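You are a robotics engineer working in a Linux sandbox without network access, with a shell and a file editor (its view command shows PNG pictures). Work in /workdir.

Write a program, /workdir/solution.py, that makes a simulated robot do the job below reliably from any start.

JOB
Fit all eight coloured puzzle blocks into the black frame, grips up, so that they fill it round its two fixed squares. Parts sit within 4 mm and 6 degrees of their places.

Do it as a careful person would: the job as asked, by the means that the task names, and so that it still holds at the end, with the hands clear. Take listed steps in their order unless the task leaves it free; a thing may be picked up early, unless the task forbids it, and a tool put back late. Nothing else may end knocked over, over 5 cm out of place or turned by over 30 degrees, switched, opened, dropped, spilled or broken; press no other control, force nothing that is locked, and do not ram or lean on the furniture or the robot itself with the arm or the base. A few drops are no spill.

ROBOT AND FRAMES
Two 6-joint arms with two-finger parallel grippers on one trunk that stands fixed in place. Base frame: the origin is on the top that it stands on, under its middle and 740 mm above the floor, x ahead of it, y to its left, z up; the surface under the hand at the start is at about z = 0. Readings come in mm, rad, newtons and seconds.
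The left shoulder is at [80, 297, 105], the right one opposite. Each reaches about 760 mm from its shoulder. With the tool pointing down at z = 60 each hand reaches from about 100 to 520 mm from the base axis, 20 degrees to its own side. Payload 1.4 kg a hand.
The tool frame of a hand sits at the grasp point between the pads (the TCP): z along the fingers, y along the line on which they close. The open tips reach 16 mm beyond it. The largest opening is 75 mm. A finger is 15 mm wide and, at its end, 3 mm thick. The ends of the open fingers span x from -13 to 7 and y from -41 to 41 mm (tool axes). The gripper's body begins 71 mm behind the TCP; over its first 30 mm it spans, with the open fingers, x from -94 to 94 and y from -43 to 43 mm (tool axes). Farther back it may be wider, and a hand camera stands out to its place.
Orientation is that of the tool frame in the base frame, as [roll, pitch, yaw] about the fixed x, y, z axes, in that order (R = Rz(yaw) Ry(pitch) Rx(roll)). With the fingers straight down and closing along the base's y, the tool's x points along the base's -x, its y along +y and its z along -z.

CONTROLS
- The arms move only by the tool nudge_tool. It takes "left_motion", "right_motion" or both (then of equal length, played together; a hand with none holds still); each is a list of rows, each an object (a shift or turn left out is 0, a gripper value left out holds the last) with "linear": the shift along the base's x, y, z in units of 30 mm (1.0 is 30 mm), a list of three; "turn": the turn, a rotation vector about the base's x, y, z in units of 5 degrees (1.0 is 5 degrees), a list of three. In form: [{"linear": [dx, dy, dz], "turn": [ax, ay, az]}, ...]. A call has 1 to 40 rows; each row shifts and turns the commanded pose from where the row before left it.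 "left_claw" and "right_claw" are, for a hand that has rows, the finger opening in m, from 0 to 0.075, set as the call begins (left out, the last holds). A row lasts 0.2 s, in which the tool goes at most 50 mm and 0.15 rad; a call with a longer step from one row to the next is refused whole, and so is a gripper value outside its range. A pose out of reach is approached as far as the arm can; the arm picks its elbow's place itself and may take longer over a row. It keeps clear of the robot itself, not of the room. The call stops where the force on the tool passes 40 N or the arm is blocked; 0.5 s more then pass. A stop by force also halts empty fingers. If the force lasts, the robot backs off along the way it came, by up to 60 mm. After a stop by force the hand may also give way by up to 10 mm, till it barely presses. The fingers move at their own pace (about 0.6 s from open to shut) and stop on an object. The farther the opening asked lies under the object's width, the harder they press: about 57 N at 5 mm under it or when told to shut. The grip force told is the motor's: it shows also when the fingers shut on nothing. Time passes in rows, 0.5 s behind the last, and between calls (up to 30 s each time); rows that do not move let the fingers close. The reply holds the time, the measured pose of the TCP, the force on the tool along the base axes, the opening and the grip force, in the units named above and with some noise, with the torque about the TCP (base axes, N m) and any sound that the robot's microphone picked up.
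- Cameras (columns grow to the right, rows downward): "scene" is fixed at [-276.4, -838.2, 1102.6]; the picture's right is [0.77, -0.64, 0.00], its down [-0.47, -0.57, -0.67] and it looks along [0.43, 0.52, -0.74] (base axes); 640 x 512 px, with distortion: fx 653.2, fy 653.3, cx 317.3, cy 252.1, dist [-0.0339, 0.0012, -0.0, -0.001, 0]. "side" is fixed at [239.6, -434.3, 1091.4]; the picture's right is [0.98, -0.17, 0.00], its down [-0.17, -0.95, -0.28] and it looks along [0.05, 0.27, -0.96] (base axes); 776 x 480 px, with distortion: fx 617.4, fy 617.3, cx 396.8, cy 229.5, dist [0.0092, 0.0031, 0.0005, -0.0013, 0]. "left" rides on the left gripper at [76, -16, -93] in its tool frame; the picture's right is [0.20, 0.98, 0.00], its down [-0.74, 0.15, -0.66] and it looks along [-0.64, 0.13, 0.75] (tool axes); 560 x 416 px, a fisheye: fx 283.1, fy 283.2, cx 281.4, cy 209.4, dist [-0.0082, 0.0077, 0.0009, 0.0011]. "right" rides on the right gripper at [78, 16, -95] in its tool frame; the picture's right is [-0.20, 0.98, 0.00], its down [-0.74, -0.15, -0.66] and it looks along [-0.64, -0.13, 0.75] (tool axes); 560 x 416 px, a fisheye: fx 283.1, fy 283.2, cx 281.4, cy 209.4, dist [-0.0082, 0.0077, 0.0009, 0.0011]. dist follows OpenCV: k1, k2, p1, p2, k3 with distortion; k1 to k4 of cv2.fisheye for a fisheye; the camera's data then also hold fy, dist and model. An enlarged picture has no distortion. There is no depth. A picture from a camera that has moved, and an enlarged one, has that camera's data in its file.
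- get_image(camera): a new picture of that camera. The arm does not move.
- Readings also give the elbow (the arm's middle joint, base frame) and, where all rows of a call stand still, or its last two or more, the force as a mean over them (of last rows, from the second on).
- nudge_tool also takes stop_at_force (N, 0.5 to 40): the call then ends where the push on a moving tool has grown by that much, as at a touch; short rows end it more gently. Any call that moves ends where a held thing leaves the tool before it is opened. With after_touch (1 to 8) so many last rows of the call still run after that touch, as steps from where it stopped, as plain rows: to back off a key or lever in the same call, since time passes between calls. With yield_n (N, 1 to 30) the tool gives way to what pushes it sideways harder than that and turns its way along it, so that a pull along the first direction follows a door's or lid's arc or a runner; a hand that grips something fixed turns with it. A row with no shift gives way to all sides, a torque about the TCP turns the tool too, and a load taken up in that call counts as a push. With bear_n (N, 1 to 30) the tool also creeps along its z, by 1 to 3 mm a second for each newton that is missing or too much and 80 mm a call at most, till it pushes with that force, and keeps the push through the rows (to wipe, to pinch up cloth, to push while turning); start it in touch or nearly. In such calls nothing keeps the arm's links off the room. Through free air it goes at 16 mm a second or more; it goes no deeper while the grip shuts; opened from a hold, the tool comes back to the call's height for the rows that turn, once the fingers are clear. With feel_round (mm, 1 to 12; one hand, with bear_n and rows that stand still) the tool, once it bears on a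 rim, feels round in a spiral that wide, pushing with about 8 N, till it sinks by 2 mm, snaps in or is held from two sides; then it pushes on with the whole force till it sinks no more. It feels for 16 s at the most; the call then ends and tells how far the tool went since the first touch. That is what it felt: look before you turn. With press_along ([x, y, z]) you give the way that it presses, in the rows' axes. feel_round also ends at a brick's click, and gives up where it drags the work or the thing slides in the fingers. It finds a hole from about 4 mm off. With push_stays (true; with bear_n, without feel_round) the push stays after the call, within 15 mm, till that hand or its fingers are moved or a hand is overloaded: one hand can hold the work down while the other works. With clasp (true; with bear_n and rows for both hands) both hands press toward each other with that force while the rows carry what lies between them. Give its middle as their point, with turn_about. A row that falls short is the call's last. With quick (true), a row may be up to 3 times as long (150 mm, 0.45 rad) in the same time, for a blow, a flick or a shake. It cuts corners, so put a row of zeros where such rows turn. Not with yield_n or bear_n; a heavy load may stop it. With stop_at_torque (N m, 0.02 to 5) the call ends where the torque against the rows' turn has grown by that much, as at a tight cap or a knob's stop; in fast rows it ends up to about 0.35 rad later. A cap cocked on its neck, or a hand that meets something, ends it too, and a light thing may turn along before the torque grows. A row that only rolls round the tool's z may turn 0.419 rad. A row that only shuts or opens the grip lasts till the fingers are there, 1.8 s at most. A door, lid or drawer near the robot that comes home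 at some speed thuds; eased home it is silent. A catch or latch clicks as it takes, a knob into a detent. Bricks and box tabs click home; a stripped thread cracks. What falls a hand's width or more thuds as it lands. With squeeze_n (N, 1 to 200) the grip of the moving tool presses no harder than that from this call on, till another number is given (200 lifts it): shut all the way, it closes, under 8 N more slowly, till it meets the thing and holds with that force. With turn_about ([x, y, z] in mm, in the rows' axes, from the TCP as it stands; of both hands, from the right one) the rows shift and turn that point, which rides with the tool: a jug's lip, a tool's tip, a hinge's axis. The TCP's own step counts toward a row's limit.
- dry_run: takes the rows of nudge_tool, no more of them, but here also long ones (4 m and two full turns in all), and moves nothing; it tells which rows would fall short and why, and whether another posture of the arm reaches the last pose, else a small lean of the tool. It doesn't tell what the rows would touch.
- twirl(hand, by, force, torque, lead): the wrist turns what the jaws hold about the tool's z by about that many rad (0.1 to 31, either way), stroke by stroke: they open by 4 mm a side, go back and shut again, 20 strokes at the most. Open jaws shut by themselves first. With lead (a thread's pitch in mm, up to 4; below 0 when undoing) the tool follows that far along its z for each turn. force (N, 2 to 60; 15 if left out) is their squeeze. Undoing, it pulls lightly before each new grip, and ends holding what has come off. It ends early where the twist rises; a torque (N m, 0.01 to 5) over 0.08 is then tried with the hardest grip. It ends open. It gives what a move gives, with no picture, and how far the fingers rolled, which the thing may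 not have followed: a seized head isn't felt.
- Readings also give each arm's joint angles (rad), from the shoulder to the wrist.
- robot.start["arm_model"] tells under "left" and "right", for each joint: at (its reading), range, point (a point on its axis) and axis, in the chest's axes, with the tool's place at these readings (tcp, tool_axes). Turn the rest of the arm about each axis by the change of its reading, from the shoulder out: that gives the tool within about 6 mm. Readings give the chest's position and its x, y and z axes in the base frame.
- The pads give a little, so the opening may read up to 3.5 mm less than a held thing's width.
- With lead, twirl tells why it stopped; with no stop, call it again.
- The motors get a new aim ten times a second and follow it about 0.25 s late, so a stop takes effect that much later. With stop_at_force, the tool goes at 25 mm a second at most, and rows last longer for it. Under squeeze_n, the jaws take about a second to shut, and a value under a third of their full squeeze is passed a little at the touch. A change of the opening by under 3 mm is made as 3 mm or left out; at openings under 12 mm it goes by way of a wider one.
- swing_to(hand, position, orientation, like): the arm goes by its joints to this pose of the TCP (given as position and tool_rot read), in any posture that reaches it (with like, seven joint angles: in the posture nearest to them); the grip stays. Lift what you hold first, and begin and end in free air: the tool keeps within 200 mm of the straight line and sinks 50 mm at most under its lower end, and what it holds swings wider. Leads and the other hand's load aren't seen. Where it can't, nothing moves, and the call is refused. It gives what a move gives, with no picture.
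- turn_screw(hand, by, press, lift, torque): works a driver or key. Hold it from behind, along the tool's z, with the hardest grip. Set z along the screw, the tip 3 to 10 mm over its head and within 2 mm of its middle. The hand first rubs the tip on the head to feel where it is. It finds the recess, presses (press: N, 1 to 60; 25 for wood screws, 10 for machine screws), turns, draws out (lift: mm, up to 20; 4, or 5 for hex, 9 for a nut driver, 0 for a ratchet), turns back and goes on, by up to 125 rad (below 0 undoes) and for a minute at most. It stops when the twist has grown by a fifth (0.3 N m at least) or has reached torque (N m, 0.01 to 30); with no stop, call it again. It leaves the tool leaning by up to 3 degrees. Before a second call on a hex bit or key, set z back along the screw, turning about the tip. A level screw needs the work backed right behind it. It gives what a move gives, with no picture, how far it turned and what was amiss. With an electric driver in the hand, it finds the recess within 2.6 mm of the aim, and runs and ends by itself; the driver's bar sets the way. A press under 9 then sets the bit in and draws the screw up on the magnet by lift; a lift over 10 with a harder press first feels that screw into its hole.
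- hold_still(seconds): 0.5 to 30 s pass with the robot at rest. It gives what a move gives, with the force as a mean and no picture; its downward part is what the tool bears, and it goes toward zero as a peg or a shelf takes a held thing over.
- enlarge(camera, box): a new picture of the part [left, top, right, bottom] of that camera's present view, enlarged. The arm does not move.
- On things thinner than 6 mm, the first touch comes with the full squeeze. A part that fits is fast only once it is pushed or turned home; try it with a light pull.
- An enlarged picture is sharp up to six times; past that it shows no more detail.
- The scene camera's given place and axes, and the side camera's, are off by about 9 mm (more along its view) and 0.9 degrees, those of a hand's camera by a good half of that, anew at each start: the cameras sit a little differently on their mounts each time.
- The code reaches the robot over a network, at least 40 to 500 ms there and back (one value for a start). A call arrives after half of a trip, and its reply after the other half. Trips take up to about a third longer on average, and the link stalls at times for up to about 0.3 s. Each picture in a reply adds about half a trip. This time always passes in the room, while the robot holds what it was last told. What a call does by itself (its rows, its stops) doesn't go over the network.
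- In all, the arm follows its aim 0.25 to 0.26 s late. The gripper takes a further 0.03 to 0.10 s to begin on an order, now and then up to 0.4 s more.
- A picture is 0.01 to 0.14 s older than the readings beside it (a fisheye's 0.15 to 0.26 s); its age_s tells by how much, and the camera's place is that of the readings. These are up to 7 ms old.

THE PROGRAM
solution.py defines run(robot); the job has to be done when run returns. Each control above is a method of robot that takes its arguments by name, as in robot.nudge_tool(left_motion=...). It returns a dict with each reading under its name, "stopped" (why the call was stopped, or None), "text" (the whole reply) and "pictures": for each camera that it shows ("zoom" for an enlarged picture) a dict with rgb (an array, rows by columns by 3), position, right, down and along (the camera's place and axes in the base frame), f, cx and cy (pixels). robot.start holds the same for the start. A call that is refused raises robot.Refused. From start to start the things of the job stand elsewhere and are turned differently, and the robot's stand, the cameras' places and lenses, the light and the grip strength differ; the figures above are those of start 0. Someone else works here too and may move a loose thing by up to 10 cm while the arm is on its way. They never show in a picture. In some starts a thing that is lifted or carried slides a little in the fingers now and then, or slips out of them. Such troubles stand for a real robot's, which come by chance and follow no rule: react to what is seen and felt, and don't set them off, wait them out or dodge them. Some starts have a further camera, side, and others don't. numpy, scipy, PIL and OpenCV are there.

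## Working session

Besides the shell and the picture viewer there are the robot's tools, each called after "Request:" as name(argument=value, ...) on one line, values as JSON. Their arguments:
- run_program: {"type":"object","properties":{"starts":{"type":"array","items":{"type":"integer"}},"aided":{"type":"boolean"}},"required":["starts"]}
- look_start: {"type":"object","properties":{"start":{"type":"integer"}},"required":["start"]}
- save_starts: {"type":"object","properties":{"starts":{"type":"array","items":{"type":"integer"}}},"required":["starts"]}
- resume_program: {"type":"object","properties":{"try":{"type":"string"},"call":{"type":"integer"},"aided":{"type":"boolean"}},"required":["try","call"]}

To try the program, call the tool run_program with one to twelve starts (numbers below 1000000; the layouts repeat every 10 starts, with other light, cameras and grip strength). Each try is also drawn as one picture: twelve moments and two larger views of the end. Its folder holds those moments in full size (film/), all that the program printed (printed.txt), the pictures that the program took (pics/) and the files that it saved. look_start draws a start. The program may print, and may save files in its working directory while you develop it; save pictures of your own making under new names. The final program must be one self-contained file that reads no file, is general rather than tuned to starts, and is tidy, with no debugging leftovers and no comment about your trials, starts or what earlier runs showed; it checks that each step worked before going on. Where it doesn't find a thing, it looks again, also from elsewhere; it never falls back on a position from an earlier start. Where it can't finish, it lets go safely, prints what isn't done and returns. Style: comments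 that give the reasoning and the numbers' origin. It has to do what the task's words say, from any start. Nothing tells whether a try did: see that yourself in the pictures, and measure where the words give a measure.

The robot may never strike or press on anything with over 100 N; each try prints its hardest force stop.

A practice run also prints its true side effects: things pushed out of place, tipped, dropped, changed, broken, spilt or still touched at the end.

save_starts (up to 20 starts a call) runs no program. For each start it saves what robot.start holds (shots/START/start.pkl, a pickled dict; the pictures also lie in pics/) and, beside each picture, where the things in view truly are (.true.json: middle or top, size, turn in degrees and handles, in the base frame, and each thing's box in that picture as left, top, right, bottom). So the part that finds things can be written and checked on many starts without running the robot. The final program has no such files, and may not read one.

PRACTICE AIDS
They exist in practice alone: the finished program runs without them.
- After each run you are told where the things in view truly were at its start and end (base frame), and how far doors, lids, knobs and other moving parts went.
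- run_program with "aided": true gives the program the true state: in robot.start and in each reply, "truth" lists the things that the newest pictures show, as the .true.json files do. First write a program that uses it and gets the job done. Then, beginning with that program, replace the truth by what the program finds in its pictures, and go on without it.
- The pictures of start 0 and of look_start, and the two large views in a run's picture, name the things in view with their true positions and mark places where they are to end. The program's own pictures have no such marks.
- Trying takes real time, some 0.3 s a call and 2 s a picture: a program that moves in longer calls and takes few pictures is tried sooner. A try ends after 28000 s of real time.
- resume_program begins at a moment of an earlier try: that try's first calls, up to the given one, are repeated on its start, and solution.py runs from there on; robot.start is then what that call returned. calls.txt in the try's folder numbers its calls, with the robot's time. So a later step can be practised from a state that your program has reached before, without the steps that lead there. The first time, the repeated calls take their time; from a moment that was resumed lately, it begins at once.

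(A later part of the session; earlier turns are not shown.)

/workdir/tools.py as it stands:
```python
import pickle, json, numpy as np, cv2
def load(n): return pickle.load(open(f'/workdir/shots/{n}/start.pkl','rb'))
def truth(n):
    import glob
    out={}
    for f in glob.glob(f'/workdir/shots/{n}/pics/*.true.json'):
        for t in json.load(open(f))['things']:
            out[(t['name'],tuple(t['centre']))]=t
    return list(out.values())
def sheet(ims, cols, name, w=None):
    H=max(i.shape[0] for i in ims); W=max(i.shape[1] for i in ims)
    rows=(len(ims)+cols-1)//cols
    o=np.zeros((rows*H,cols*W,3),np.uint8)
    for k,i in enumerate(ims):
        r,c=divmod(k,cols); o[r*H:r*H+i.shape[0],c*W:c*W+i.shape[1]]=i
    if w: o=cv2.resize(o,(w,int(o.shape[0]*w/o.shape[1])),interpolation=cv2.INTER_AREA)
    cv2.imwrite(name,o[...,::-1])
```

```bash
cd /workdir; python3 -c "import matplotlib; print(matplotlib.__version__)"; head -130 runs/004_start5/printed.txt | cut -c1-170; python3 -c "
from tools import *
import glob
fs=sorted(glob.glob('runs/004_start5/pics/*zoom.png'))
ims=[cv2.imread(f)[...,::-1] for f in fs[:18]]
print([i.shape for i in ims])
sheet([cv2.resize(i,None,fx=.6,fy=.6,interpolation=cv2.INTER_AREA) for i in ims],4,'view/a.png')"
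```

```text
[200 100   0] (0, 0, 0) 7.5 [354.1, -439.8, 125.2] [3.14, -0.007, 3.136] [-0.391, 0.372, 0.0, 1.382, 1.395, 1.573, -0.387] [-1.8, 1.1, -0.8] None
[ 42.8 201.1   0.5] (0, 0, 0) 10.6 [399.1, -239.0, 126.0] [3.133, -0.003, 3.136] [0.154, 0.461, 0.0, 1.253, 1.431, 1.562, 0.159] [-3.5, 0.0, -1.4] None
[  0   0 -50] (0, 0, 0) 13.1 [401.0, -238.4, 84.9] [3.133, 0.002, 3.134] [0.154, 0.461, 0.0, 1.414, 1.264, 1.562, 0.161] [-0.1, -0.6, 0.4] None
[0 0 0] (0, 0, 0) 15.0 [401.0, -238.4, 84.6] [3.133, 0.002, 3.134] [0.154, 0.461, 0.0, 1.414, 1.262, 1.562, 0.161] [0.2, -0.2, 2.6] None
[0 0 0] (0, 0, 0) 16.7 [400.8, -238.4, 84.4] [3.133, 0.002, 3.134] [0.154, 0.463, 0.0, 1.415, 1.262, 1.562, 0.161] [0.1, 1.0, 1.3] None
[0 0 0] (0, 0, 0) 18.3 [401.0, -238.5, 84.3] [3.133, 0.0, 3.134] [0.154, 0.463, 0.0, 1.415, 1.262, 1.562, 0.161] [-0.4, 0.0, 1.1] None
[0.8 0.  0. ] (0, 0, 0) 19.8 [400.9, -238.5, 84.2] [3.133, 0.0, 3.134] [0.154, 0.463, 0.0, 1.415, 1.262, 1.562, 0.161] [-0.3, -0.3, 0.7] None
[0.8 0.  0. ] (0, 0, 0) 21.1 [400.9, -238.5, 84.0] [3.133, -0.002, 3.135] [0.154, 0.463, 0.0, 1.415, 1.262, 1.562, 0.162] [-1.5, -1.4, 0.4] None
[0.8 0.  0. ] (0, 0, 0) 22.7 [400.8, -238.4, 81.9] [3.135, -0.007, 3.135] [0.154, 0.469, 0.0, 1.415, 1.262, 1.562, 0.162] [-1.2, -0.6, -0.3] None
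[0.8 0.  0. ] (0, 0, 0) 24.0 [400.8, -238.4, 81.8] [3.135, -0.007, 3.135] [0.154, 0.469, 0.0, 1.415, 1.262, 1.562, 0.162] [-1.5, -0.8, -0.5] None
[0.8 0.  0. ] (0, 0, 0) 25.5 [400.6, -238.7, 80.6] [3.135, -0.01, 3.133] [0.154, 0.473, 0.0, 1.415, 1.264, 1.562, 0.162] [-2.4, -0.3, -0.2] None
[0.8 0.  0. ] (0, 0, 0) 26.8 [400.6, -238.5, 79.6] [3.135, -0.014, 3.133] [0.154, 0.476, 0.0, 1.414, 1.264, 1.562, 0.162] [-2.2, 0.6, 0.3] None
[0.8 0.  0. ] (0, 0, 0) 28.3 [400.8, -238.6, 77.8] [3.137, -0.019, 3.133] [0.154, 0.483, 0.0, 1.414, 1.264, 1.562, 0.162] [-3.1, -0.7, 0.0] None
[0.8 0.  0. ] (0, 0, 0) 29.6 [400.9, -238.6, 77.8] [3.137, -0.019, 3.133] [0.154, 0.483, 0.0, 1.412, 1.264, 1.562, 0.162] [-2.7, -0.6, -1.3] None
[0.8 0.  0. ] (0, 0, 0) 31.1 [401.6, -238.8, 76.8] [3.137, -0.021, 3.133] [0.154, 0.489, 0.0, 1.408, 1.264, 1.562, 0.162] [-3.2, -0.7, -2.2] None
[0.8 0.  0. ] (0, 0, 0) 32.3 [403.3, -238.5, 77.5] [3.136, -0.018, 3.133] [0.154, 0.492, 0.0, 1.401, 1.264, 1.562, 0.162] [-3.1, -1.3, -1.7] None
[-0.8 -0.  -0. ] (0, 0, 0) 33.8 [403.4, -238.2, 77.6] [3.136, -0.018, 3.133] [0.154, 0.492, 0.0, 1.401, 1.264, 1.562, 0.162] [-1.7, -0.4, -1.0] None
[-0.8 -0.  -0. ] (0, 0, 0) 35.1 [403.5, -238.3, 77.6] [3.136, -0.018, 3.133] [0.154, 0.492, 0.0, 1.401, 1.264, 1.562, 0.162] [-1.2, -0.2, 0.3] None
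[-0.8 -0.  -0. ] (0, 0, 0) 36.6 [403.4, -238.0, 77.6] [3.136, -0.016, 3.135] [0.154, 0.492, 0.0, 1.401, 1.264, 1.562, 0.162] [-2.2, -0.1, -0.3] None
[-0.8 -0.  -0. ] (0, 0, 0) 37.9 [403.5, -238.0, 77.5] [3.135, -0.016, 3.133] [0.154, 0.492, 0.0, 1.401, 1.264, 1.562, 0.162] [-0.5, -0.5, 0.5] None
[-0.8 -0.  -0. ] (0, 0, 0) 39.4 [403.5, -238.3, 77.5] [3.135, -0.016, 3.133] [0.154, 0.49, 0.0, 1.403, 1.264, 1.562, 0.162] [0.1, 0.9, 0.5] None
[-0.8 -0.  -0. ] (0, 0, 0) 40.7 [403.4, -238.0, 77.4] [3.135, -0.016, 3.133] [0.154, 0.49, 0.0, 1.403, 1.262, 1.562, 0.162] [0.1, -0.1, 0.4] None
[-0.8 -0.  -0. ] (0, 0, 0) 42.2 [403.3, -238.1, 77.4] [3.135, -0.016, 3.133] [0.154, 0.49, 0.0, 1.403, 1.262, 1.562, 0.162] [1.3, 0.2, 0.9] None
[-0.8 -0.  -0. ] (0, 0, 0) 43.5 [403.1, -237.7, 77.3] [3.136, -0.017, 3.135] [0.155, 0.49, 0.0, 1.405, 1.262, 1.562, 0.162] [0.8, 0.0, 0.9] None
[-0.8 -0.  -0. ] (0, 0, 0) 45.0 [401.3, -238.2, 75.7] [3.136, -0.022, 3.135] [0.155, 0.49, 0.0, 1.412, 1.262, 1.562, 0.162] [2.0, -0.3, 0.4] None
[-0.8 -0.  -0. ] (0, 0, 0) 46.2 [400.5, -238.0, 75.2] [3.136, -0.026, 3.135] [0.155, 0.49, 0.0, 1.415, 1.262, 1.562, 0.162] [2.7, 0.4, 0.2] None
[-0.8 -0.  -0. ] (0, 0, 0) 47.8 [400.4, -238.0, 75.1] [3.136, -0.026, 3.135] [0.155, 0.49, 0.0, 1.415, 1.262, 1.562, 0.162] [1.6, 1.3, 1.0] None
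[-0.8 -0.  -0. ] (0, 0, 0) 49.0 [398.9, -238.3, 73.5] [3.138, -0.031, 3.134] [0.155, 0.489, 0.0, 1.424, 1.258, 1.562, 0.162] [2.4, 0.5, 0.5] None
[-0.8 -0.  -0. ] (0, 0, 0) 50.5 [397.5, -238.2, 72.2] [3.138, -0.035, 3.135] [0.155, 0.489, 0.0, 1.431, 1.257, 1.562, 0.162] [2.5, 0.2, 0.6] None
[-0.8 -0.  -0. ] (0, 0, 0) 51.8 [397.4, -238.2, 72.1] [3.138, -0.035, 3.135] [0.155, 0.489, 0.0, 1.431, 1.257, 1.562, 0.162] [2.6, -0.5, 0.3] None
[-0.8 -0.  -0. ] (0, 0, 0) 53.3 [395.7, -238.6, 70.1] [3.14, -0.042, 3.134] [0.155, 0.489, 0.0, 1.443, 1.251, 1.562, 0.162] [2.6, 0.9, 0.1] None
[-0.8 -0.  -0. ] (0, 0, 0) 54.5 [395.6, -238.6, 70.1] [3.14, -0.042, 3.134] [0.155, 0.487, 0.0, 1.443, 1.251, 1.562, 0.162] [2.7, 0.0, 0.5] None
[-0.8 -0.  -0. ] (0, 0, 0) 56.1 [394.8, -238.8, 69.0] [3.14, -0.044, 3.134] [0.155, 0.487, 0.0, 1.449, 1.25, 1.562, 0.162] [3.0, 0.2, -0.3] None
[-0.8 -0.  -0. ] (0, 0, 0) 57.3 [394.0, -238.8, 68.3] [3.14, -0.046, 3.135] [0.155, 0.487, 0.0, 1.452, 1.248, 1.562, 0.162] [2.9, -0.3, -0.4] None
[-0.8 -0.  -0. ] (0, 0, 0) 58.8 [393.3, -238.8, 68.5] [3.14, -0.046, 3.135] [0.157, 0.483, 0.0, 1.456, 1.248, 1.562, 0.164] [3.1, -0.4, 0.3] None
[-0.8 -0.  -0. ] (0, 0, 0) 60.1 [392.3, -238.7, 68.9] [3.14, -0.046, 3.135] [0.157, 0.478, 0.0, 1.461, 1.246, 1.562, 0.164] [3.1, 0.8, 0.8] None
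[0.8 0.  0. ] (0, 0, 0) 61.6 [392.2, -238.7, 69.0] [3.14, -0.046, 3.135] [0.157, 0.478, 0.0, 1.461, 1.246, 1.562, 0.164] [2.4, 0.3, -0.7] None
[0.8 0.  0. ] (0, 0, 0) 62.9 [392.2, -238.7, 69.0] [3.14, -0.046, 3.135] [0.157, 0.478, 0.0, 1.461, 1.246, 1.562, 0.164] [1.2, -0.1, 0.6] None
[0.8 0.  0. ] (0, 0, 0) 64.4 [392.2, -238.7, 69.1] [3.14, -0.046, 3.135] [0.157, 0.478, 0.0, 1.461, 1.246, 1.562, 0.164] [1.2, 0.4, 0.0] None
[0.8 0.  0. ] (0, 0, 0) 65.6 [392.2, -238.8, 69.1] [3.14, -0.046, 3.135] [0.157, 0.478, 0.0, 1.461, 1.246, 1.562, 0.164] [0.3, 0.8, -0.7] None
[0.8 0.  0. ] (0, 0, 0) 67.1 [392.3, -238.6, 69.2] [3.14, -0.046, 3.135] [0.157, 0.478, 0.0, 1.461, 1.246, 1.562, 0.164] [2.0, -0.4, -0.8] None
[0.8 0.  0. ] (0, 0, 0) 68.4 [392.4, -238.6, 69.3] [3.14, -0.046, 3.135] [0.157, 0.478, 0.0, 1.459, 1.246, 1.562, 0.164] [0.0, -0.2, -1.3] None
[0.8 0.  0. ] (0, 0, 0) 69.9 [392.5, -238.7, 69.4] [3.14, -0.046, 3.135] [0.157, 0.478, 0.0, 1.459, 1.248, 1.562, 0.164] [-0.4, 0.0, 0.6] None
[0.8 0.  0. ] (0, 0, 0) 71.2 [392.7, -238.9, 69.4] [3.14, -0.044, 3.135] [0.157, 0.478, 0.0, 1.459, 1.248, 1.562, 0.164] [-0.9, -0.9, -0.9] None
[0.8 0.  0. ] (0, 0, 0) 72.7 [393.9, -238.8, 70.1] [3.14, -0.04, 3.133] [0.155, 0.48, 0.0, 1.454, 1.248, 1.562, 0.164] [-1.6, 0.5, -1.6] None
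[0.8 0.  0. ] (0, 0, 0) 74.0 [394.0, -238.8, 70.2] [3.14, -0.04, 3.133] [0.155, 0.48, 0.0, 1.454, 1.248, 1.562, 0.164] [-1.9, -1.8, -1.7] None
[0.  0.8 0. ] (0, 0, 0) 75.5 [395.0, -238.4, 71.0] [3.138, -0.037, 3.135] [0.157, 0.48, 0.0, 1.449, 1.248, 1.562, 0.164] [-1.6, 0.3, -1.4] None
[0.  0.8 0. ] (0, 0, 0) 76.7 [395.1, -238.3, 71.1] [3.138, -0.035, 3.135] [0.157, 0.48, 0.0, 1.449, 1.248, 1.562, 0.164] [-0.5, -1.0, -0.4] None
[0.  0.8 0. ] (0, 0, 0) 78.2 [395.8, -237.7, 71.8] [3.138, -0.033, 3.133] [0.157, 0.48, 0.0, 1.445, 1.248, 1.562, 0.166] [-2.2, -1.4, -0.7] None
[0.  0.8 0. ] (0, 0, 0) 79.5 [396.0, -237.6, 71.9] [3.138, -0.031, 3.135] [0.159, 0.48, 0.0, 1.445, 1.248, 1.562, 0.166] [-2.2, -0.7, -0.4] None
[0.  0.8 0. ] (0, 0, 0) 81.0 [396.1, -237.4, 72.0] [3.138, -0.031, 3.133] [0.159, 0.48, 0.0, 1.443, 1.248, 1.562, 0.168] [-1.1, -1.7, -0.6] None
[0.  0.8 0. ] (0, 0, 0) 82.3 [396.6, -236.2, 72.5] [3.138, -0.03, 3.131] [0.161, 0.48, 0.0, 1.442, 1.248, 1.562, 0.171] [-2.2, -0.8, -0.9] None
[0.  0.8 0. ] (0, 0, 0) 83.8 [396.8, -235.6, 72.4] [3.138, -0.03, 3.131] [0.162, 0.48, 0.0, 1.442, 1.248, 1.562, 0.173] [-1.9, -0.4, -0.6] None
[0.  0.8 0. ] (0, 0, 0) 85.0 [396.6, -234.5, 72.6] [3.138, -0.028, 3.131] [0.166, 0.48, 0.0, 1.44, 1.248, 1.562, 0.176] [-2.1, -1.5, -1.8] None
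[0.  0.8 0. ] (0, 0, 0) 86.5 [396.7, -233.8, 72.9] [3.136, -0.028, 3.131] [0.168, 0.48, 0.0, 1.44, 1.248, 1.562, 0.176] [-1.5, -1.3, -0.4] None
[0.  0.8 0. ] (0, 0, 0) 87.8 [396.5, -232.3, 72.8] [3.136, -0.028, 3.131] [0.171, 0.48, 0.0, 1.44, 1.248, 1.562, 0.18] [-1.5, -0.7, -1.1] None
[-0.  -0.8 -0. ] (0, 0, 0) 89.3 [396.7, -232.3, 72.9] [3.136, -0.028, 3.133] [0.171, 0.48, 0.0, 1.438, 1.248, 1.562, 0.18] [-1.9, -0.9, -0.8] None
[-0.  -0.8 -0. ] (0, 0, 0) 90.5 [396.8, -232.4, 73.0] [3.136, -0.026, 3.131] [0.171, 0.48, 0.0, 1.438, 1.248, 1.562, 0.18] [-2.2, -0.3, -1.7] None
[-0.  -0.8 -0. ] (0, 0, 0) 92.0 [397.0, -232.6, 73.0] [3.136, -0.026, 3.131] [0.169, 0.48, 0.0, 1.438, 1.248, 1.562, 0.18] [-0.3, -0.4, -0.3] None
[-0.  -0.8 -0. ] (0, 0, 0) 93.3 [397.1, -232.6, 73.1] [3.136, -0.026, 3.131] [0.169, 0.48, 0.0, 1.438, 1.248, 1.562, 0.18] [-1.1, 0.4, -0.5] None
[-0.  -0.8 -0. ] (0, 0, 0) 94.8 [397.3, -233.1, 73.1] [3.136, -0.026, 3.129] [0.168, 0.48, 0.0, 1.436, 1.248, 1.562, 0.18] [-2.0, 0.0, 0.6] None
[-0.  -0.8 -0. ] (0, 0, 0) 96.1 [397.5, -233.8, 73.3] [3.137, -0.024, 3.128] [0.168, 0.48, 0.0, 1.438, 1.248, 1.562, 0.18] [-0.2, 0.6, -0.8] None
[-0.  -0.8 -0. ] (0, 0, 0) 97.6 [397.6, -233.9, 73.3] [3.137, -0.024, 3.128] [0.166, 0.48, 0.0, 1.436, 1.248, 1.562, 0.18] [-0.9, 0.6, -2.1] None
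[-0.  -0.8 -0. ] (0, 0, 0) 98.9 [397.7, -234.2, 73.3] [3.137, -0.024, 3.128] [0.166, 0.48, 0.0, 1.436, 1.248, 1.562, 0.18] [-1.1, 0.0, -0.4] None
[-0.  -0.8 -0. ] (0, 0, 0) 100.4 [397.8, -234.3, 73.4] [3.137, -0.024, 3.128] [0.166, 0.48, 0.0, 1.436, 1.248, 1.562, 0.18] [-0.8, -0.2, -0.6] None
[-0.  -0.8 -0. ] (0, 0, 0) 101.7 [397.9, -235.0, 73.3] [3.137, -0.024, 3.126] [0.162, 0.48, 0.0, 1.436, 1.248, 1.562, 0.18] [0.3, 0.8, 0.0] None
[-0.  -0.8 -0. ] (0, 0, 0) 103.2 [398.0, -235.1, 73.3] [3.137, -0.024, 3.126] [0.162, 0.48, 0.0, 1.436, 1.248, 1.562, 0.18] [-1.0, -0.1, -0.2] None
[-0.  -0.8 -0. ] (0, 0, 0) 104.4 [398.2, -235.8, 73.3] [3.137, -0.024, 3.124] [0.161, 0.48, 0.0, 1.436, 1.248, 1.562, 0.18] [-0.5, 0.3, -0.3] None
[-0.  -0.8 -0. ] (0, 0, 0) 105.9 [398.4, -236.7, 73.3] [3.136, -0.025, 3.121] [0.157, 0.48, 0.0, 1.436, 1.248, 1.562, 0.178] [-0.3, 1.1, 0.4] None
[-0.  -0.8 -0. ] (0, 0, 0) 107.2 [398.7, -237.8, 73.4] [3.136, -0.025, 3.121] [0.155, 0.48, 0.0, 1.436, 1.248, 1.562, 0.176] [-0.2, -0.1, 0.6] None
[-0.  -0.8 -0. ] (0, 0, 0) 108.8 [398.8, -238.9, 73.4] [3.136, -0.023, 3.119] [0.152, 0.48, 0.0, 1.436, 1.248, 1.562, 0.175] [0.6, 0.7, -0.9] None
[-0.  -0.8 -0. ] (0, 0, 0) 110.0 [398.8, -239.0, 73.4] [3.136, -0.023, 3.121] [0.152, 0.48, 0.0, 1.436, 1.248, 1.562, 0.173] [0.1, -0.5, -0.9] None
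[-0.  -0.8 -0. ] (0, 0, 0) 111.5 [399.1, -240.2, 73.6] [3.137, -0.023, 3.119] [0.148, 0.48, 0.0, 1.436, 1.248, 1.562, 0.171] [-0.1, 0.0, 0.9] None
[-0.  -0.8 -0. ] (0, 0, 0) 112.8 [399.1, -240.4, 73.6] [3.137, -0.023, 3.119] [0.148, 0.48, 0.0, 1.436, 1.248, 1.562, 0.169] [0.0, 1.2, 0.3] None
[-0.  -0.8 -0. ] (0, 0, 0) 114.3 [399.2, -240.6, 73.6] [3.137, -0.023, 3.119] [0.147, 0.48, 0.0, 1.436, 1.248, 1.562, 0.169] [-0.1, 0.2, -0.2] None
[-0.  -0.8 -0. ] (0, 0, 0) 115.6 [399.4, -241.9, 73.5] [3.137, -0.023, 3.119] [0.143, 0.48, 0.0, 1.436, 1.248, 1.562, 0.166] [0.3, 1.4, 0.6] None
[0.  0.8 0. ] (0, 0, 0) 117.1 [399.4, -242.0, 73.5] [3.137, -0.023, 3.119] [0.143, 0.48, 0.0, 1.436, 1.248, 1.562, 0.166] [0.3, 0.1, 0.2] None
[0.  0.8 0. ] (0, 0, 0) 118.3 [399.4, -242.0, 73.5] [3.137, -0.023, 3.119] [0.143, 0.48, 0.0, 1.436, 1.248, 1.562, 0.166] [0.0, 1.3, 0.8] None
[0.  0.8 0. ] (0, 0, 0) 119.9 [399.4, -241.9, 73.5] [3.137, -0.023, 3.119] [0.143, 0.48, 0.0, 1.436, 1.246, 1.562, 0.166] [0.1, 0.3, -0.4] None
[0.  0.8 0. ] (0, 0, 0) 121.1 [399.4, -241.7, 73.5] [3.137, -0.023, 3.119] [0.145, 0.48, 0.0, 1.436, 1.248, 1.562, 0.166] [-0.4, -0.1, 0.3] None
[0.  0.8 0. ] (0, 0, 0) 122.7 [399.2, -241.1, 73.5] [3.136, -0.023, 3.121] [0.147, 0.48, 0.0, 1.436, 1.248, 1.562, 0.166] [0.3, -0.7, -0.4] None
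[0.  0.8 0. ] (0, 0, 0) 123.9 [399.2, -240.9, 73.5] [3.136, -0.023, 3.123] [0.147, 0.48, 0.0, 1.436, 1.248, 1.562, 0.166] [0.8, 0.0, 0.1] None
[0.  0.8 0. ] (0, 0, 0) 125.5 [399.2, -240.3, 73.6] [3.136, -0.023, 3.123] [0.148, 0.48, 0.0, 1.436, 1.248, 1.562, 0.168] [0.3, -0.1, -1.2] None
[0.  0.8 0. ] (0, 0, 0) 126.7 [399.2, -240.1, 73.6] [3.136, -0.023, 3.124] [0.148, 0.48, 0.0, 1.436, 1.248, 1.562, 0.168] [-0.5, -0.2, 0.2] None
[0.  0.8 0. ] (0, 0, 0) 128.2 [399.2, -240.1, 73.6] [3.136, -0.023, 3.124] [0.148, 0.48, 0.0, 1.436, 1.248, 1.562, 0.168] [-0.4, -0.6, 0.8] None
[0.  0.8 0. ] (0, 0, 0) 129.5 [399.2, -239.9, 73.6] [3.136, -0.023, 3.124] [0.15, 0.48, 0.0, 1.436, 1.248, 1.562, 0.168] [0.2, -1.3, -0.6] None
[0.  0.  0.8] (0, 0, 0) 131.0 [399.2, -239.8, 73.7] [3.136, -0.023, 3.124] [0.15, 0.48, 0.0, 1.435, 1.248, 1.562, 0.168] [-1.4, -0.4, 0.1] None
[0.  0.  0.8] (0, 0, 0) 132.2 [399.2, -239.8, 74.0] [3.136, -0.023, 3.124] [0.15, 0.48, 0.0, 1.435, 1.248, 1.562, 0.168] [-0.9, -1.0, 0.9] None
[0.  0.  0.8] (0, 0, 0) 133.8 [399.1, -239.6, 74.1] [3.136, -0.023, 3.124] [0.15, 0.48, 0.0, 1.435, 1.248, 1.562, 0.168] [-1.0, 0.1, -0.1] None
[0.  0.  0.8] (0, 0, 0) 135.0 [399.1, -239.6, 74.2] [3.136, -0.023, 3.124] [0.15, 0.48, 0.0, 1.435, 1.25, 1.562, 0.168] [-1.2, -0.3, -0.9] None
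[0.  0.  0.8] (0, 0, 0) 136.5 [399.2, -239.5, 74.3] [3.136, -0.023, 3.124] [0.15, 0.48, 0.0, 1.433, 1.25, 1.562, 0.168] [-0.8, 0.1, -1.2] None
[0.  0.  0.8] (0, 0, 0) 137.8 [398.9, -239.4, 74.2] [3.136, -0.023, 3.126] [0.15, 0.48, 0.0, 1.433, 1.251, 1.562, 0.168] [-1.6, 0.5, -1.4] None
[0.  0.  0.8] (0, 0, 0) 139.3 [398.9, -239.3, 74.4] [3.136, -0.023, 3.126] [0.152, 0.48, 0.0, 1.431, 1.251, 1.562, 0.168] [-2.1, -0.9, -1.6] None
[0.  0.  0.8] (0, 0, 0) 140.6 [399.0, -239.4, 75.7] [3.136, -0.023, 3.126] [0.152, 0.48, 0.0, 1.426, 1.257, 1.562, 0.168] [-2.4, 0.0, -0.5] None
[0.  0.  0.8] (0, 0, 0) 142.1 [398.7, -239.4, 76.1] [3.136, -0.026, 3.125] [0.152, 0.48, 0.0, 1.426, 1.26, 1.562, 0.168] [-1.7, -1.0, -1.5] None
[0.  0.  0.8] (0, 0, 0) 143.3 [398.6, -239.3, 76.3] [3.136, -0.026, 3.125] [0.152, 0.48, 0.0, 1.426, 1.262, 1.562, 0.168] [-1.9, -0.4, -0.3] None
[-0.  -0.  -0.8] (0, 0, 0) 144.9 [398.8, -239.2, 76.4] [3.136, -0.024, 3.126] [0.152, 0.48, 0.0, 1.424, 1.26, 1.562, 0.168] [-1.3, 0.6, -0.9] None
[-0.  -0.  -0.8] (0, 0, 0) 146.1 [399.0, -239.2, 76.5] [3.136, -0.024, 3.126] [0.152, 0.48, 0.0, 1.424, 1.26, 1.562, 0.168] [-0.3, -0.4, -0.6] None
[-0.  -0.  -0.8] (0, 0, 0) 147.6 [399.1, -239.1, 76.6] [3.136, -0.024, 3.126] [0.152, 0.48, 0.0, 1.424, 1.26, 1.562, 0.168] [-1.1, -0.5, -0.7] None
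[-0.  -0.  -0.8] (0, 0, 0) 148.9 [399.0, -239.0, 76.4] [3.136, -0.022, 3.126] [0.152, 0.48, 0.0, 1.424, 1.26, 1.562, 0.168] [-0.8, -0.8, -0.4] None
[-0.  -0.  -0.8] (0, 0, 0) 150.4 [399.1, -238.9, 76.4] [3.136, -0.022, 3.126] [0.152, 0.48, 0.0, 1.424, 1.258, 1.562, 0.168] [-0.8, 0.4, -0.1] None
[-0.  -0.  -0.8] (0, 0, 0) 151.7 [399.2, -238.9, 76.4] [3.136, -0.022, 3.126] [0.152, 0.48, 0.0, 1.424, 1.258, 1.562, 0.168] [-0.6, 0.4, -1.4] None
[-0.  -0.  -0.8] (0, 0, 0) 153.2 [399.3, -238.8, 76.4] [3.136, -0.021, 3.126] [0.154, 0.48, 0.0, 1.424, 1.258, 1.562, 0.168] [1.0, -0.5, -0.9] None
[-0.  -0.  -0.8] (0, 0, 0) 154.5 [399.3, -238.7, 76.4] [3.136, -0.021, 3.126] [0.154, 0.48, 0.0, 1.424, 1.258, 1.562, 0.168] [-0.2, -0.7, -0.1] None
[-0.  -0.  -0.8] (0, 0, 0) 156.0 [399.3, -238.7, 76.3] [3.136, -0.021, 3.126] [0.154, 0.48, 0.0, 1.424, 1.258, 1.562, 0.168] [-0.3, 0.1, 0.1] None
[-0.  -0.  -0.8] (0, 0, 0) 157.2 [399.3, -238.6, 76.3] [3.136, -0.021, 3.128] [0.154, 0.48, 0.0, 1.424, 1.258, 1.562, 0.168] [0.3, -0.5, 0.1] None
[-0.  -0.  -0.8] (0, 0, 0) 158.7 [399.3, -238.5, 76.2] [3.136, -0.021, 3.128] [0.154, 0.48, 0.0, 1.424, 1.257, 1.562, 0.168] [1.3, -0.2, 2.0] None
[-0.  -0.  -0.8] (0, 0, 0) 160.0 [399.9, -238.6, 76.2] [3.134, -0.019, 3.127] [0.154, 0.48, 0.0, 1.424, 1.255, 1.562, 0.168] [1.0, -0.6, 0.8] None
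[-0.  -0.  -0.8] (0, 0, 0) 161.5 [400.4, -238.4, 76.0] [3.134, -0.017, 3.128] [0.154, 0.48, 0.0, 1.426, 1.251, 1.562, 0.168] [1.4, -0.2, 0.5] None
[-0.  -0.  -0.8] (0, 0, 0) 162.8 [401.1, -238.2, 75.7] [3.135, -0.014, 3.128] [0.154, 0.48, 0.0, 1.426, 1.248, 1.562, 0.168] [1.0, 0.0, 0.1] None
[-0.  -0.  -0.8] (0, 0, 0) 164.3 [401.0, -238.1, 75.6] [3.135, -0.014, 3.128] [0.154, 0.48, 0.0, 1.426, 1.248, 1.562, 0.168] [1.1, 0.2, 1.2] None
[-0.  -0.  -0.8] (0, 0, 0) 165.5 [400.2, -238.2, 73.9] [3.135, -0.016, 3.128] [0.154, 0.48, 0.0, 1.435, 1.243, 1.562, 0.168] [1.8, -0.7, 0.4] None
[-0.  -0.  -0.8] (0, 0, 0) 167.0 [400.5, -238.2, 73.7] [3.135, -0.016, 3.128] [0.154, 0.48, 0.0, 1.435, 1.241, 1.562, 0.168] [1.7, 0.0, 0.5] None
[-0.  -0.  -0.8] (0, 0, 0) 168.3 [400.4, -238.2, 73.6] [3.135, -0.016, 3.128] [0.154, 0.48, 0.0, 1.435, 1.241, 1.562, 0.168] [1.0, -0.3, 1.4] None
[-0.  -0.  -0.8] (0, 0, 0) 169.8 [401.4, -238.1, 73.4] [3.134, -0.012, 3.128] [0.154, 0.48, 0.0, 1.435, 1.237, 1.562, 0.168] [0.6, -0.1, 0.8] None
[-0.  -0.  -0.8] (0, 0, 0) 171.1 [400.7, -238.1, 71.5] [3.135, -0.014, 3.128] [0.154, 0.48, 0.0, 1.442, 1.23, 1.562, 0.168] [0.7, -0.2, 0.4] None
[0.  0.  0.8] (0, 0, 0) 172.6 [400.6, -238.0, 71.4] [3.135, -0.014, 3.128] [0.154, 0.48, 0.0, 1.443, 1.23, 1.562, 0.168] [1.9, 0.3, 1.2] None
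[0.  0.  0.8] (0, 0, 0) 173.9 [400.5, -238.2, 71.3] [3.135, -0.014, 3.128] [0.154, 0.48, 0.0, 1.443, 1.23, 1.562, 0.168] [0.3, 0.2, 1.2] None
[0.  0.  0.8] (0, 0, 0) 175.4 [400.4, -238.2, 71.3] [3.135, -0.014, 3.128] [0.154, 0.48, 0.0, 1.443, 1.23, 1.562, 0.168] [0.2, -0.3, 0.9] None
[0.  0.  0.8] (0, 0, 0) 176.7 [400.4, -238.2, 71.2] [3.135, -0.014, 3.128] [0.154, 0.48, 0.0, 1.443, 1.23, 1.562, 0.168] [1.2, -0.5, -0.6] None
[0.  0.  0.8] (0, 0, 0) 178.2 [400.3, -238.3, 71.2] [3.135, -0.016, 3.128] [0.154, 0.48, 0.0, 1.443, 1.232, 1.562, 0.168] [0.5, 0.2, -0.1] None
[0.  0.  0.8] (0, 0, 0) 179.4 [400.2, -238.1, 71.3] [3.135, -0.016, 3.128] [0.154, 0.48, 0.0, 1.443, 1.232, 1.562, 0.168] [-0.8, 0.3, -0.5] None
[0.  0.  0.8] (0, 0, 0) 180.9 [400.2, -238.0, 71.4] [3.135, -0.016, 3.128] [0.155, 0.48, 0.0, 1.443, 1.232, 1.562, 0.169] [-0.9, 0.7, -0.6] None
[0.  0.  0.8] (0, 0, 0) 182.2 [400.4, -238.0, 71.6] [3.135, -0.016, 3.128] [0.155, 0.48, 0.0, 1.442, 1.234, 1.562, 0.169] [-0.9, -0.3, -0.7] None
[0.  0.  0.8] (0, 0, 0) 183.7 [400.3, -238.0, 71.7] [3.135, -0.016, 3.128] [0.155, 0.48, 0.0, 1.442, 1.234, 1.562, 0.169] [-1.0, -0.5, -0.8] None
[0.  0.  0.8] (0, 0, 0) 185.0 [400.4, -237.9, 71.8] [3.135, -0.016, 3.128] [0.155, 0.48, 0.0, 1.442, 1.234, 1.562, 0.169] [-1.4, -0.2, -1.2] None
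[0 0 0] [0.5 0.  0. ] 186.4 [399.8, -238.3, 71.8] [3.135, -0.019, 3.128] [0.154, 0.48, 0.0, 1.44, 1.237, 1.56, 0.168] [-0.8, 0.1, -1.0] None
[0 0 0] [0.5 0.  0. ] 187.7 [400.1, -238.5, 71.9] [3.133, -0.019, 3.126] [0.152, 0.48, 0.0, 1.44, 1.237, 1.56, 0.168] [-1.4, -0.2, -1.0] None
[0 0 0] [0.5 0.  0. ] 189.2 [400.0, -237.5, 72.0] [3.122, -0.019, 3.124] [0.15, 0.48, 0.0, 1.442, 1.236, 1.548, 0.168] [0.0, -0.7, 0.5] None
[0 0 0] [0.5 0.  0. ] 190.5 [400.0, -236.2, 72.4] [3.11, -0.021, 3.12] [0.147, 0.48, 0.0, 1.44, 1.236, 1.536, 0.168] [-0.6, 0.6, 0.1] None
[(481, 776, 3), (512, 640, 3), (481, 776, 3), (512, 640, 3), (481, 776, 3), (512, 640, 3), (481, 776, 3), (512, 640, 3), (481, 776, 3), (512, 640, 3), (481, 776, 3), (512, 640, 3), (481, 776, 3), (512, 640, 3), (481, 776, 3), (512, 640, 3), (481, 776, 3), (512, 640, 3)]Traceback (most recent call last):
  File "<string>", line 1, in <module>
    import matplotlib; print(matplotlib.__version__)
    ^^^^^^^^^^^^^^^^^
ModuleNotFoundError: No module named 'matplotlib'
```

View /workdir/view/a.png

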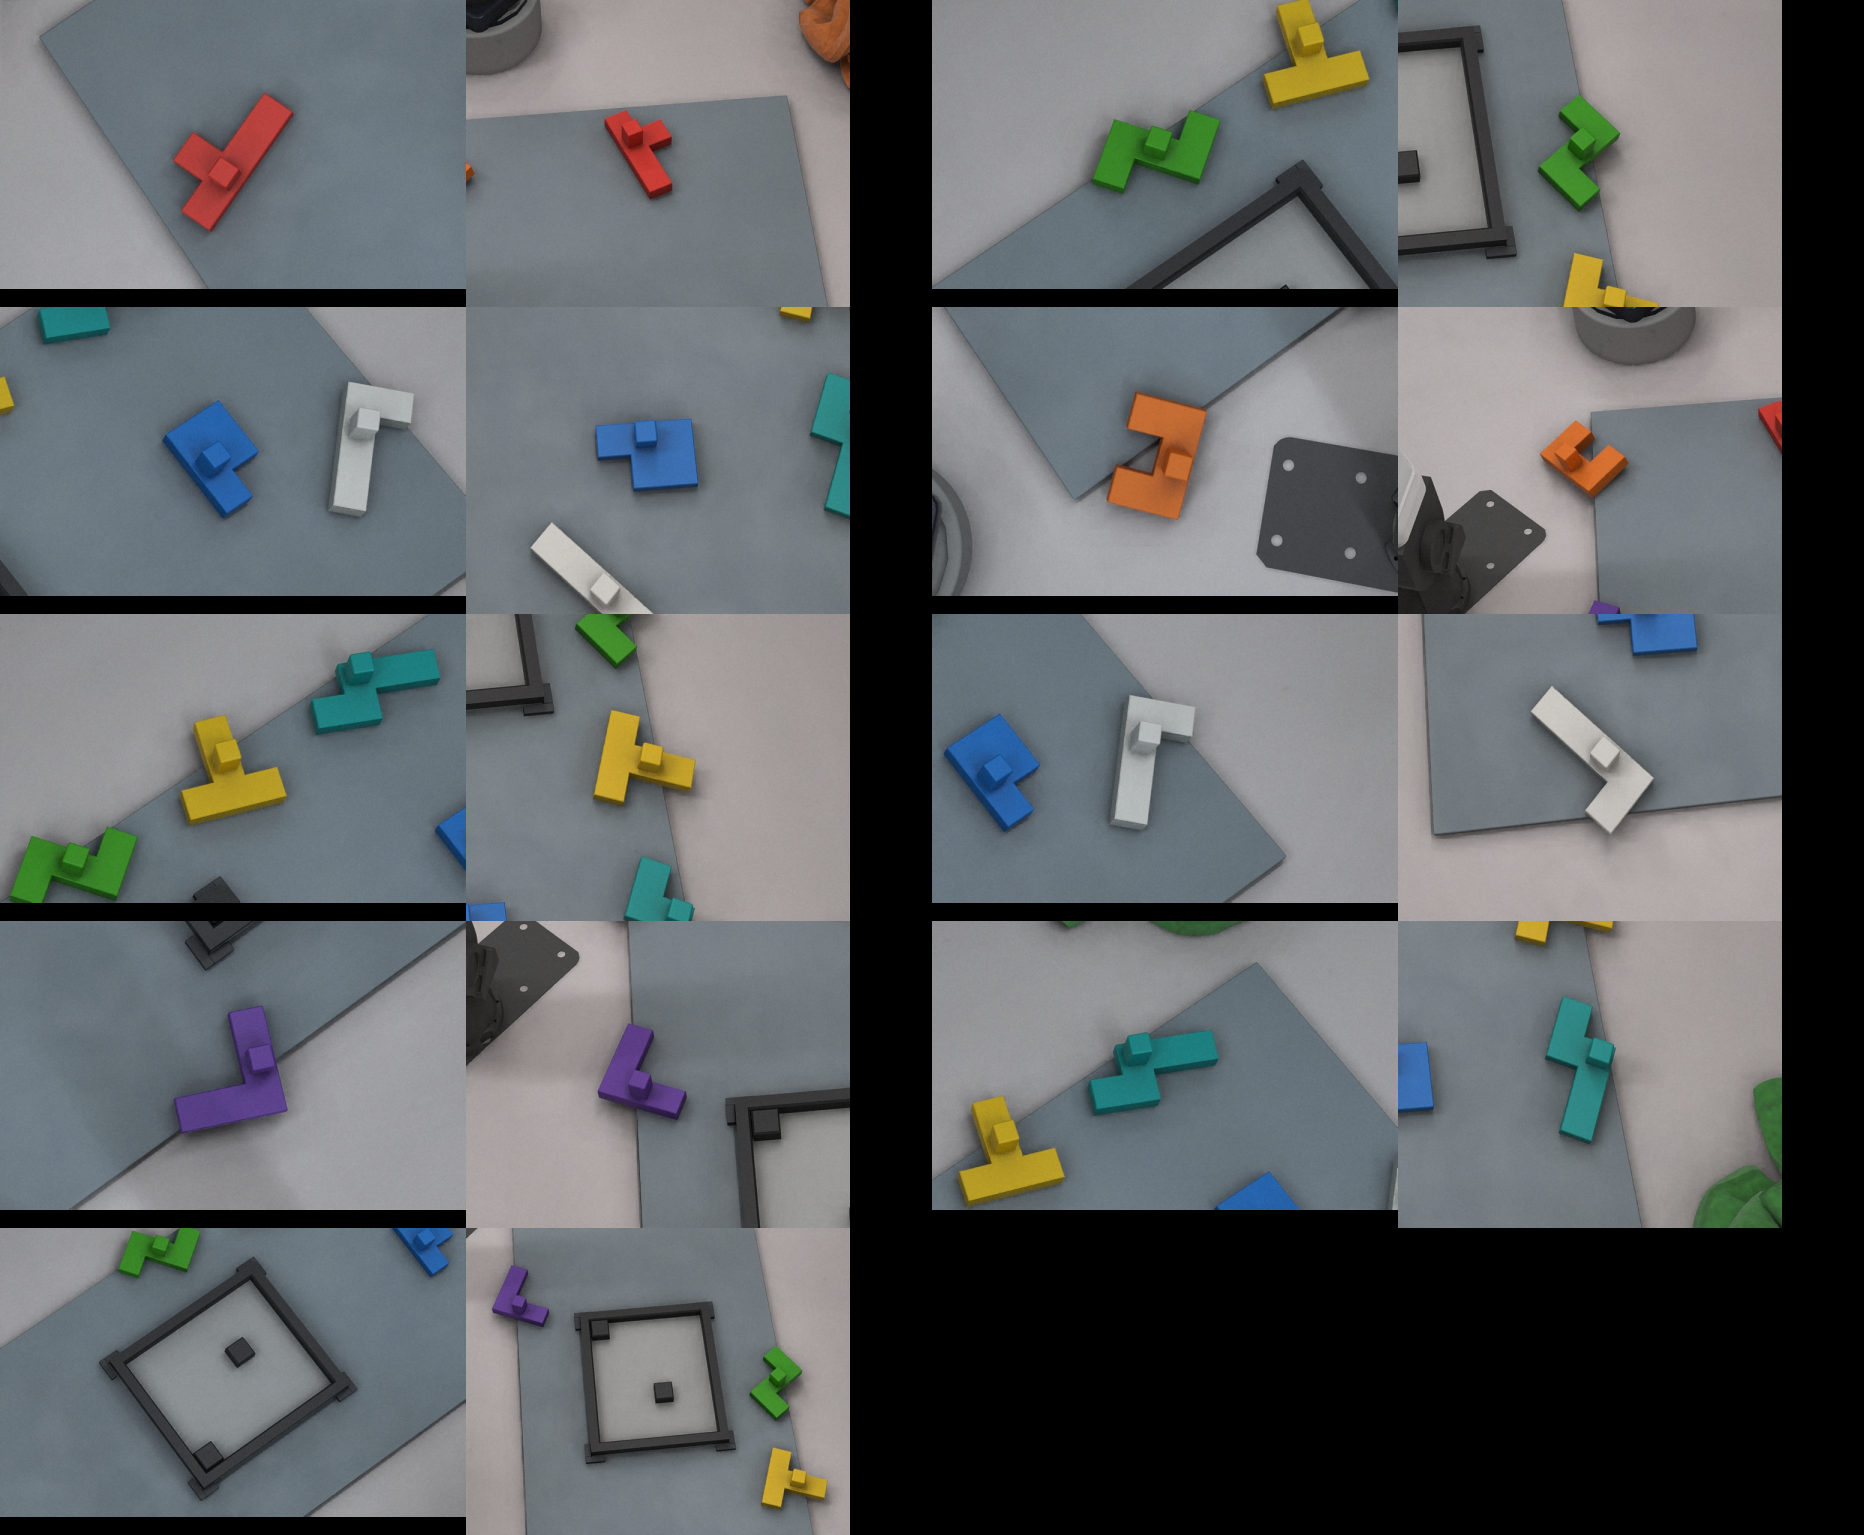

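```bash
cd /workdir; cat > puz.py <<'EOF'
SH={'red':[(-1,0),(0,0),(1,0),(2,0),(0,1)],'green':[(-1,0),(0,0),(1,0),(1,1),(-1,-1)],'blue':[(-1,0),(0,0),(1,0),(0,-1),(1,-1)],
'orange':[(-1,0),(0,0),(1,0),(-1,1),(1,1)],'yellow':[(0,0),(0,1),(-1,-1),(0,-1),(1,-1)],'white':[(1,0),(0,0),(-1,0),(-2,0),(1,-1)],
'purple':[(0,1),(0,0),(0,-1),(-1,-1),(-2,-1)],'teal':[(0,0),(1,0),(2,0),(0,-1),(-1,-1)]}
def rot(c,k):
    for _ in range(k): c=[(-y,x) for x,y in c]
    return c
def solve(free,left):
    if not left: yield {}; return
    f=min(free)
    for n in left:
        seen=set()
        for k in range(4):
            c=rot(SH[n],k); m=min(c); g=(f[0]-m[0],f[1]-m[1]); cs=frozenset((x+g[0],y+g[1]) for x,y in c)
            if cs<=free and cs not in seen:
                seen.add(cs)
                for s in solve(free-cs,[l for l in left if l!=n]): yield {n:(g,k,cs),**s}
if __name__=='__main__':
    free=frozenset((x,y) for x in range(7) for y in range(6))-{(0,0),(4,3)}
    for s in solve(free,list(SH)):
        for y in range(5,-1,-1):
            print(' '.join(next((n[0].upper() if (x,y)==g else n[0] for n,(g,k,cs) in s.items() if (x,y) in cs),'#') for x in range(7)))
        print({n:v[:2] for n,v in s.items()})
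EOF
python3 puz.py; python3 -c "
from tools import *
import glob
fs=sorted(glob.glob('runs/004_start5/pics/*zoom.png'))
g=lambda x:(255*(x/255.)**0.7).astype(np.uint8)
ims=[g(cv2.imread(f)[...,::-1]) for f in [fs[18],fs[19],fs[17],fs[11]]]
sheet([cv2.resize(i,None,fx=1.4,fy=1.4,interpolation=cv2.INTER_CUBIC) for i in ims],2,'view/a.png')"
```

```text
r g g b b o o
R r G b B b O
r y g g # o o
r Y w w W w p
y y y t t w P
# t t T p p p
{'yellow': ((1, 2), 0), 'red': ((0, 4), 3), 'teal': ((3, 0), 2), 'green': ((2, 4), 1), 'white': ((4, 2), 0), 'blue': ((4, 4), 2), 'purple': ((6, 1), 0), 'orange': ((6, 4), 1)}
```

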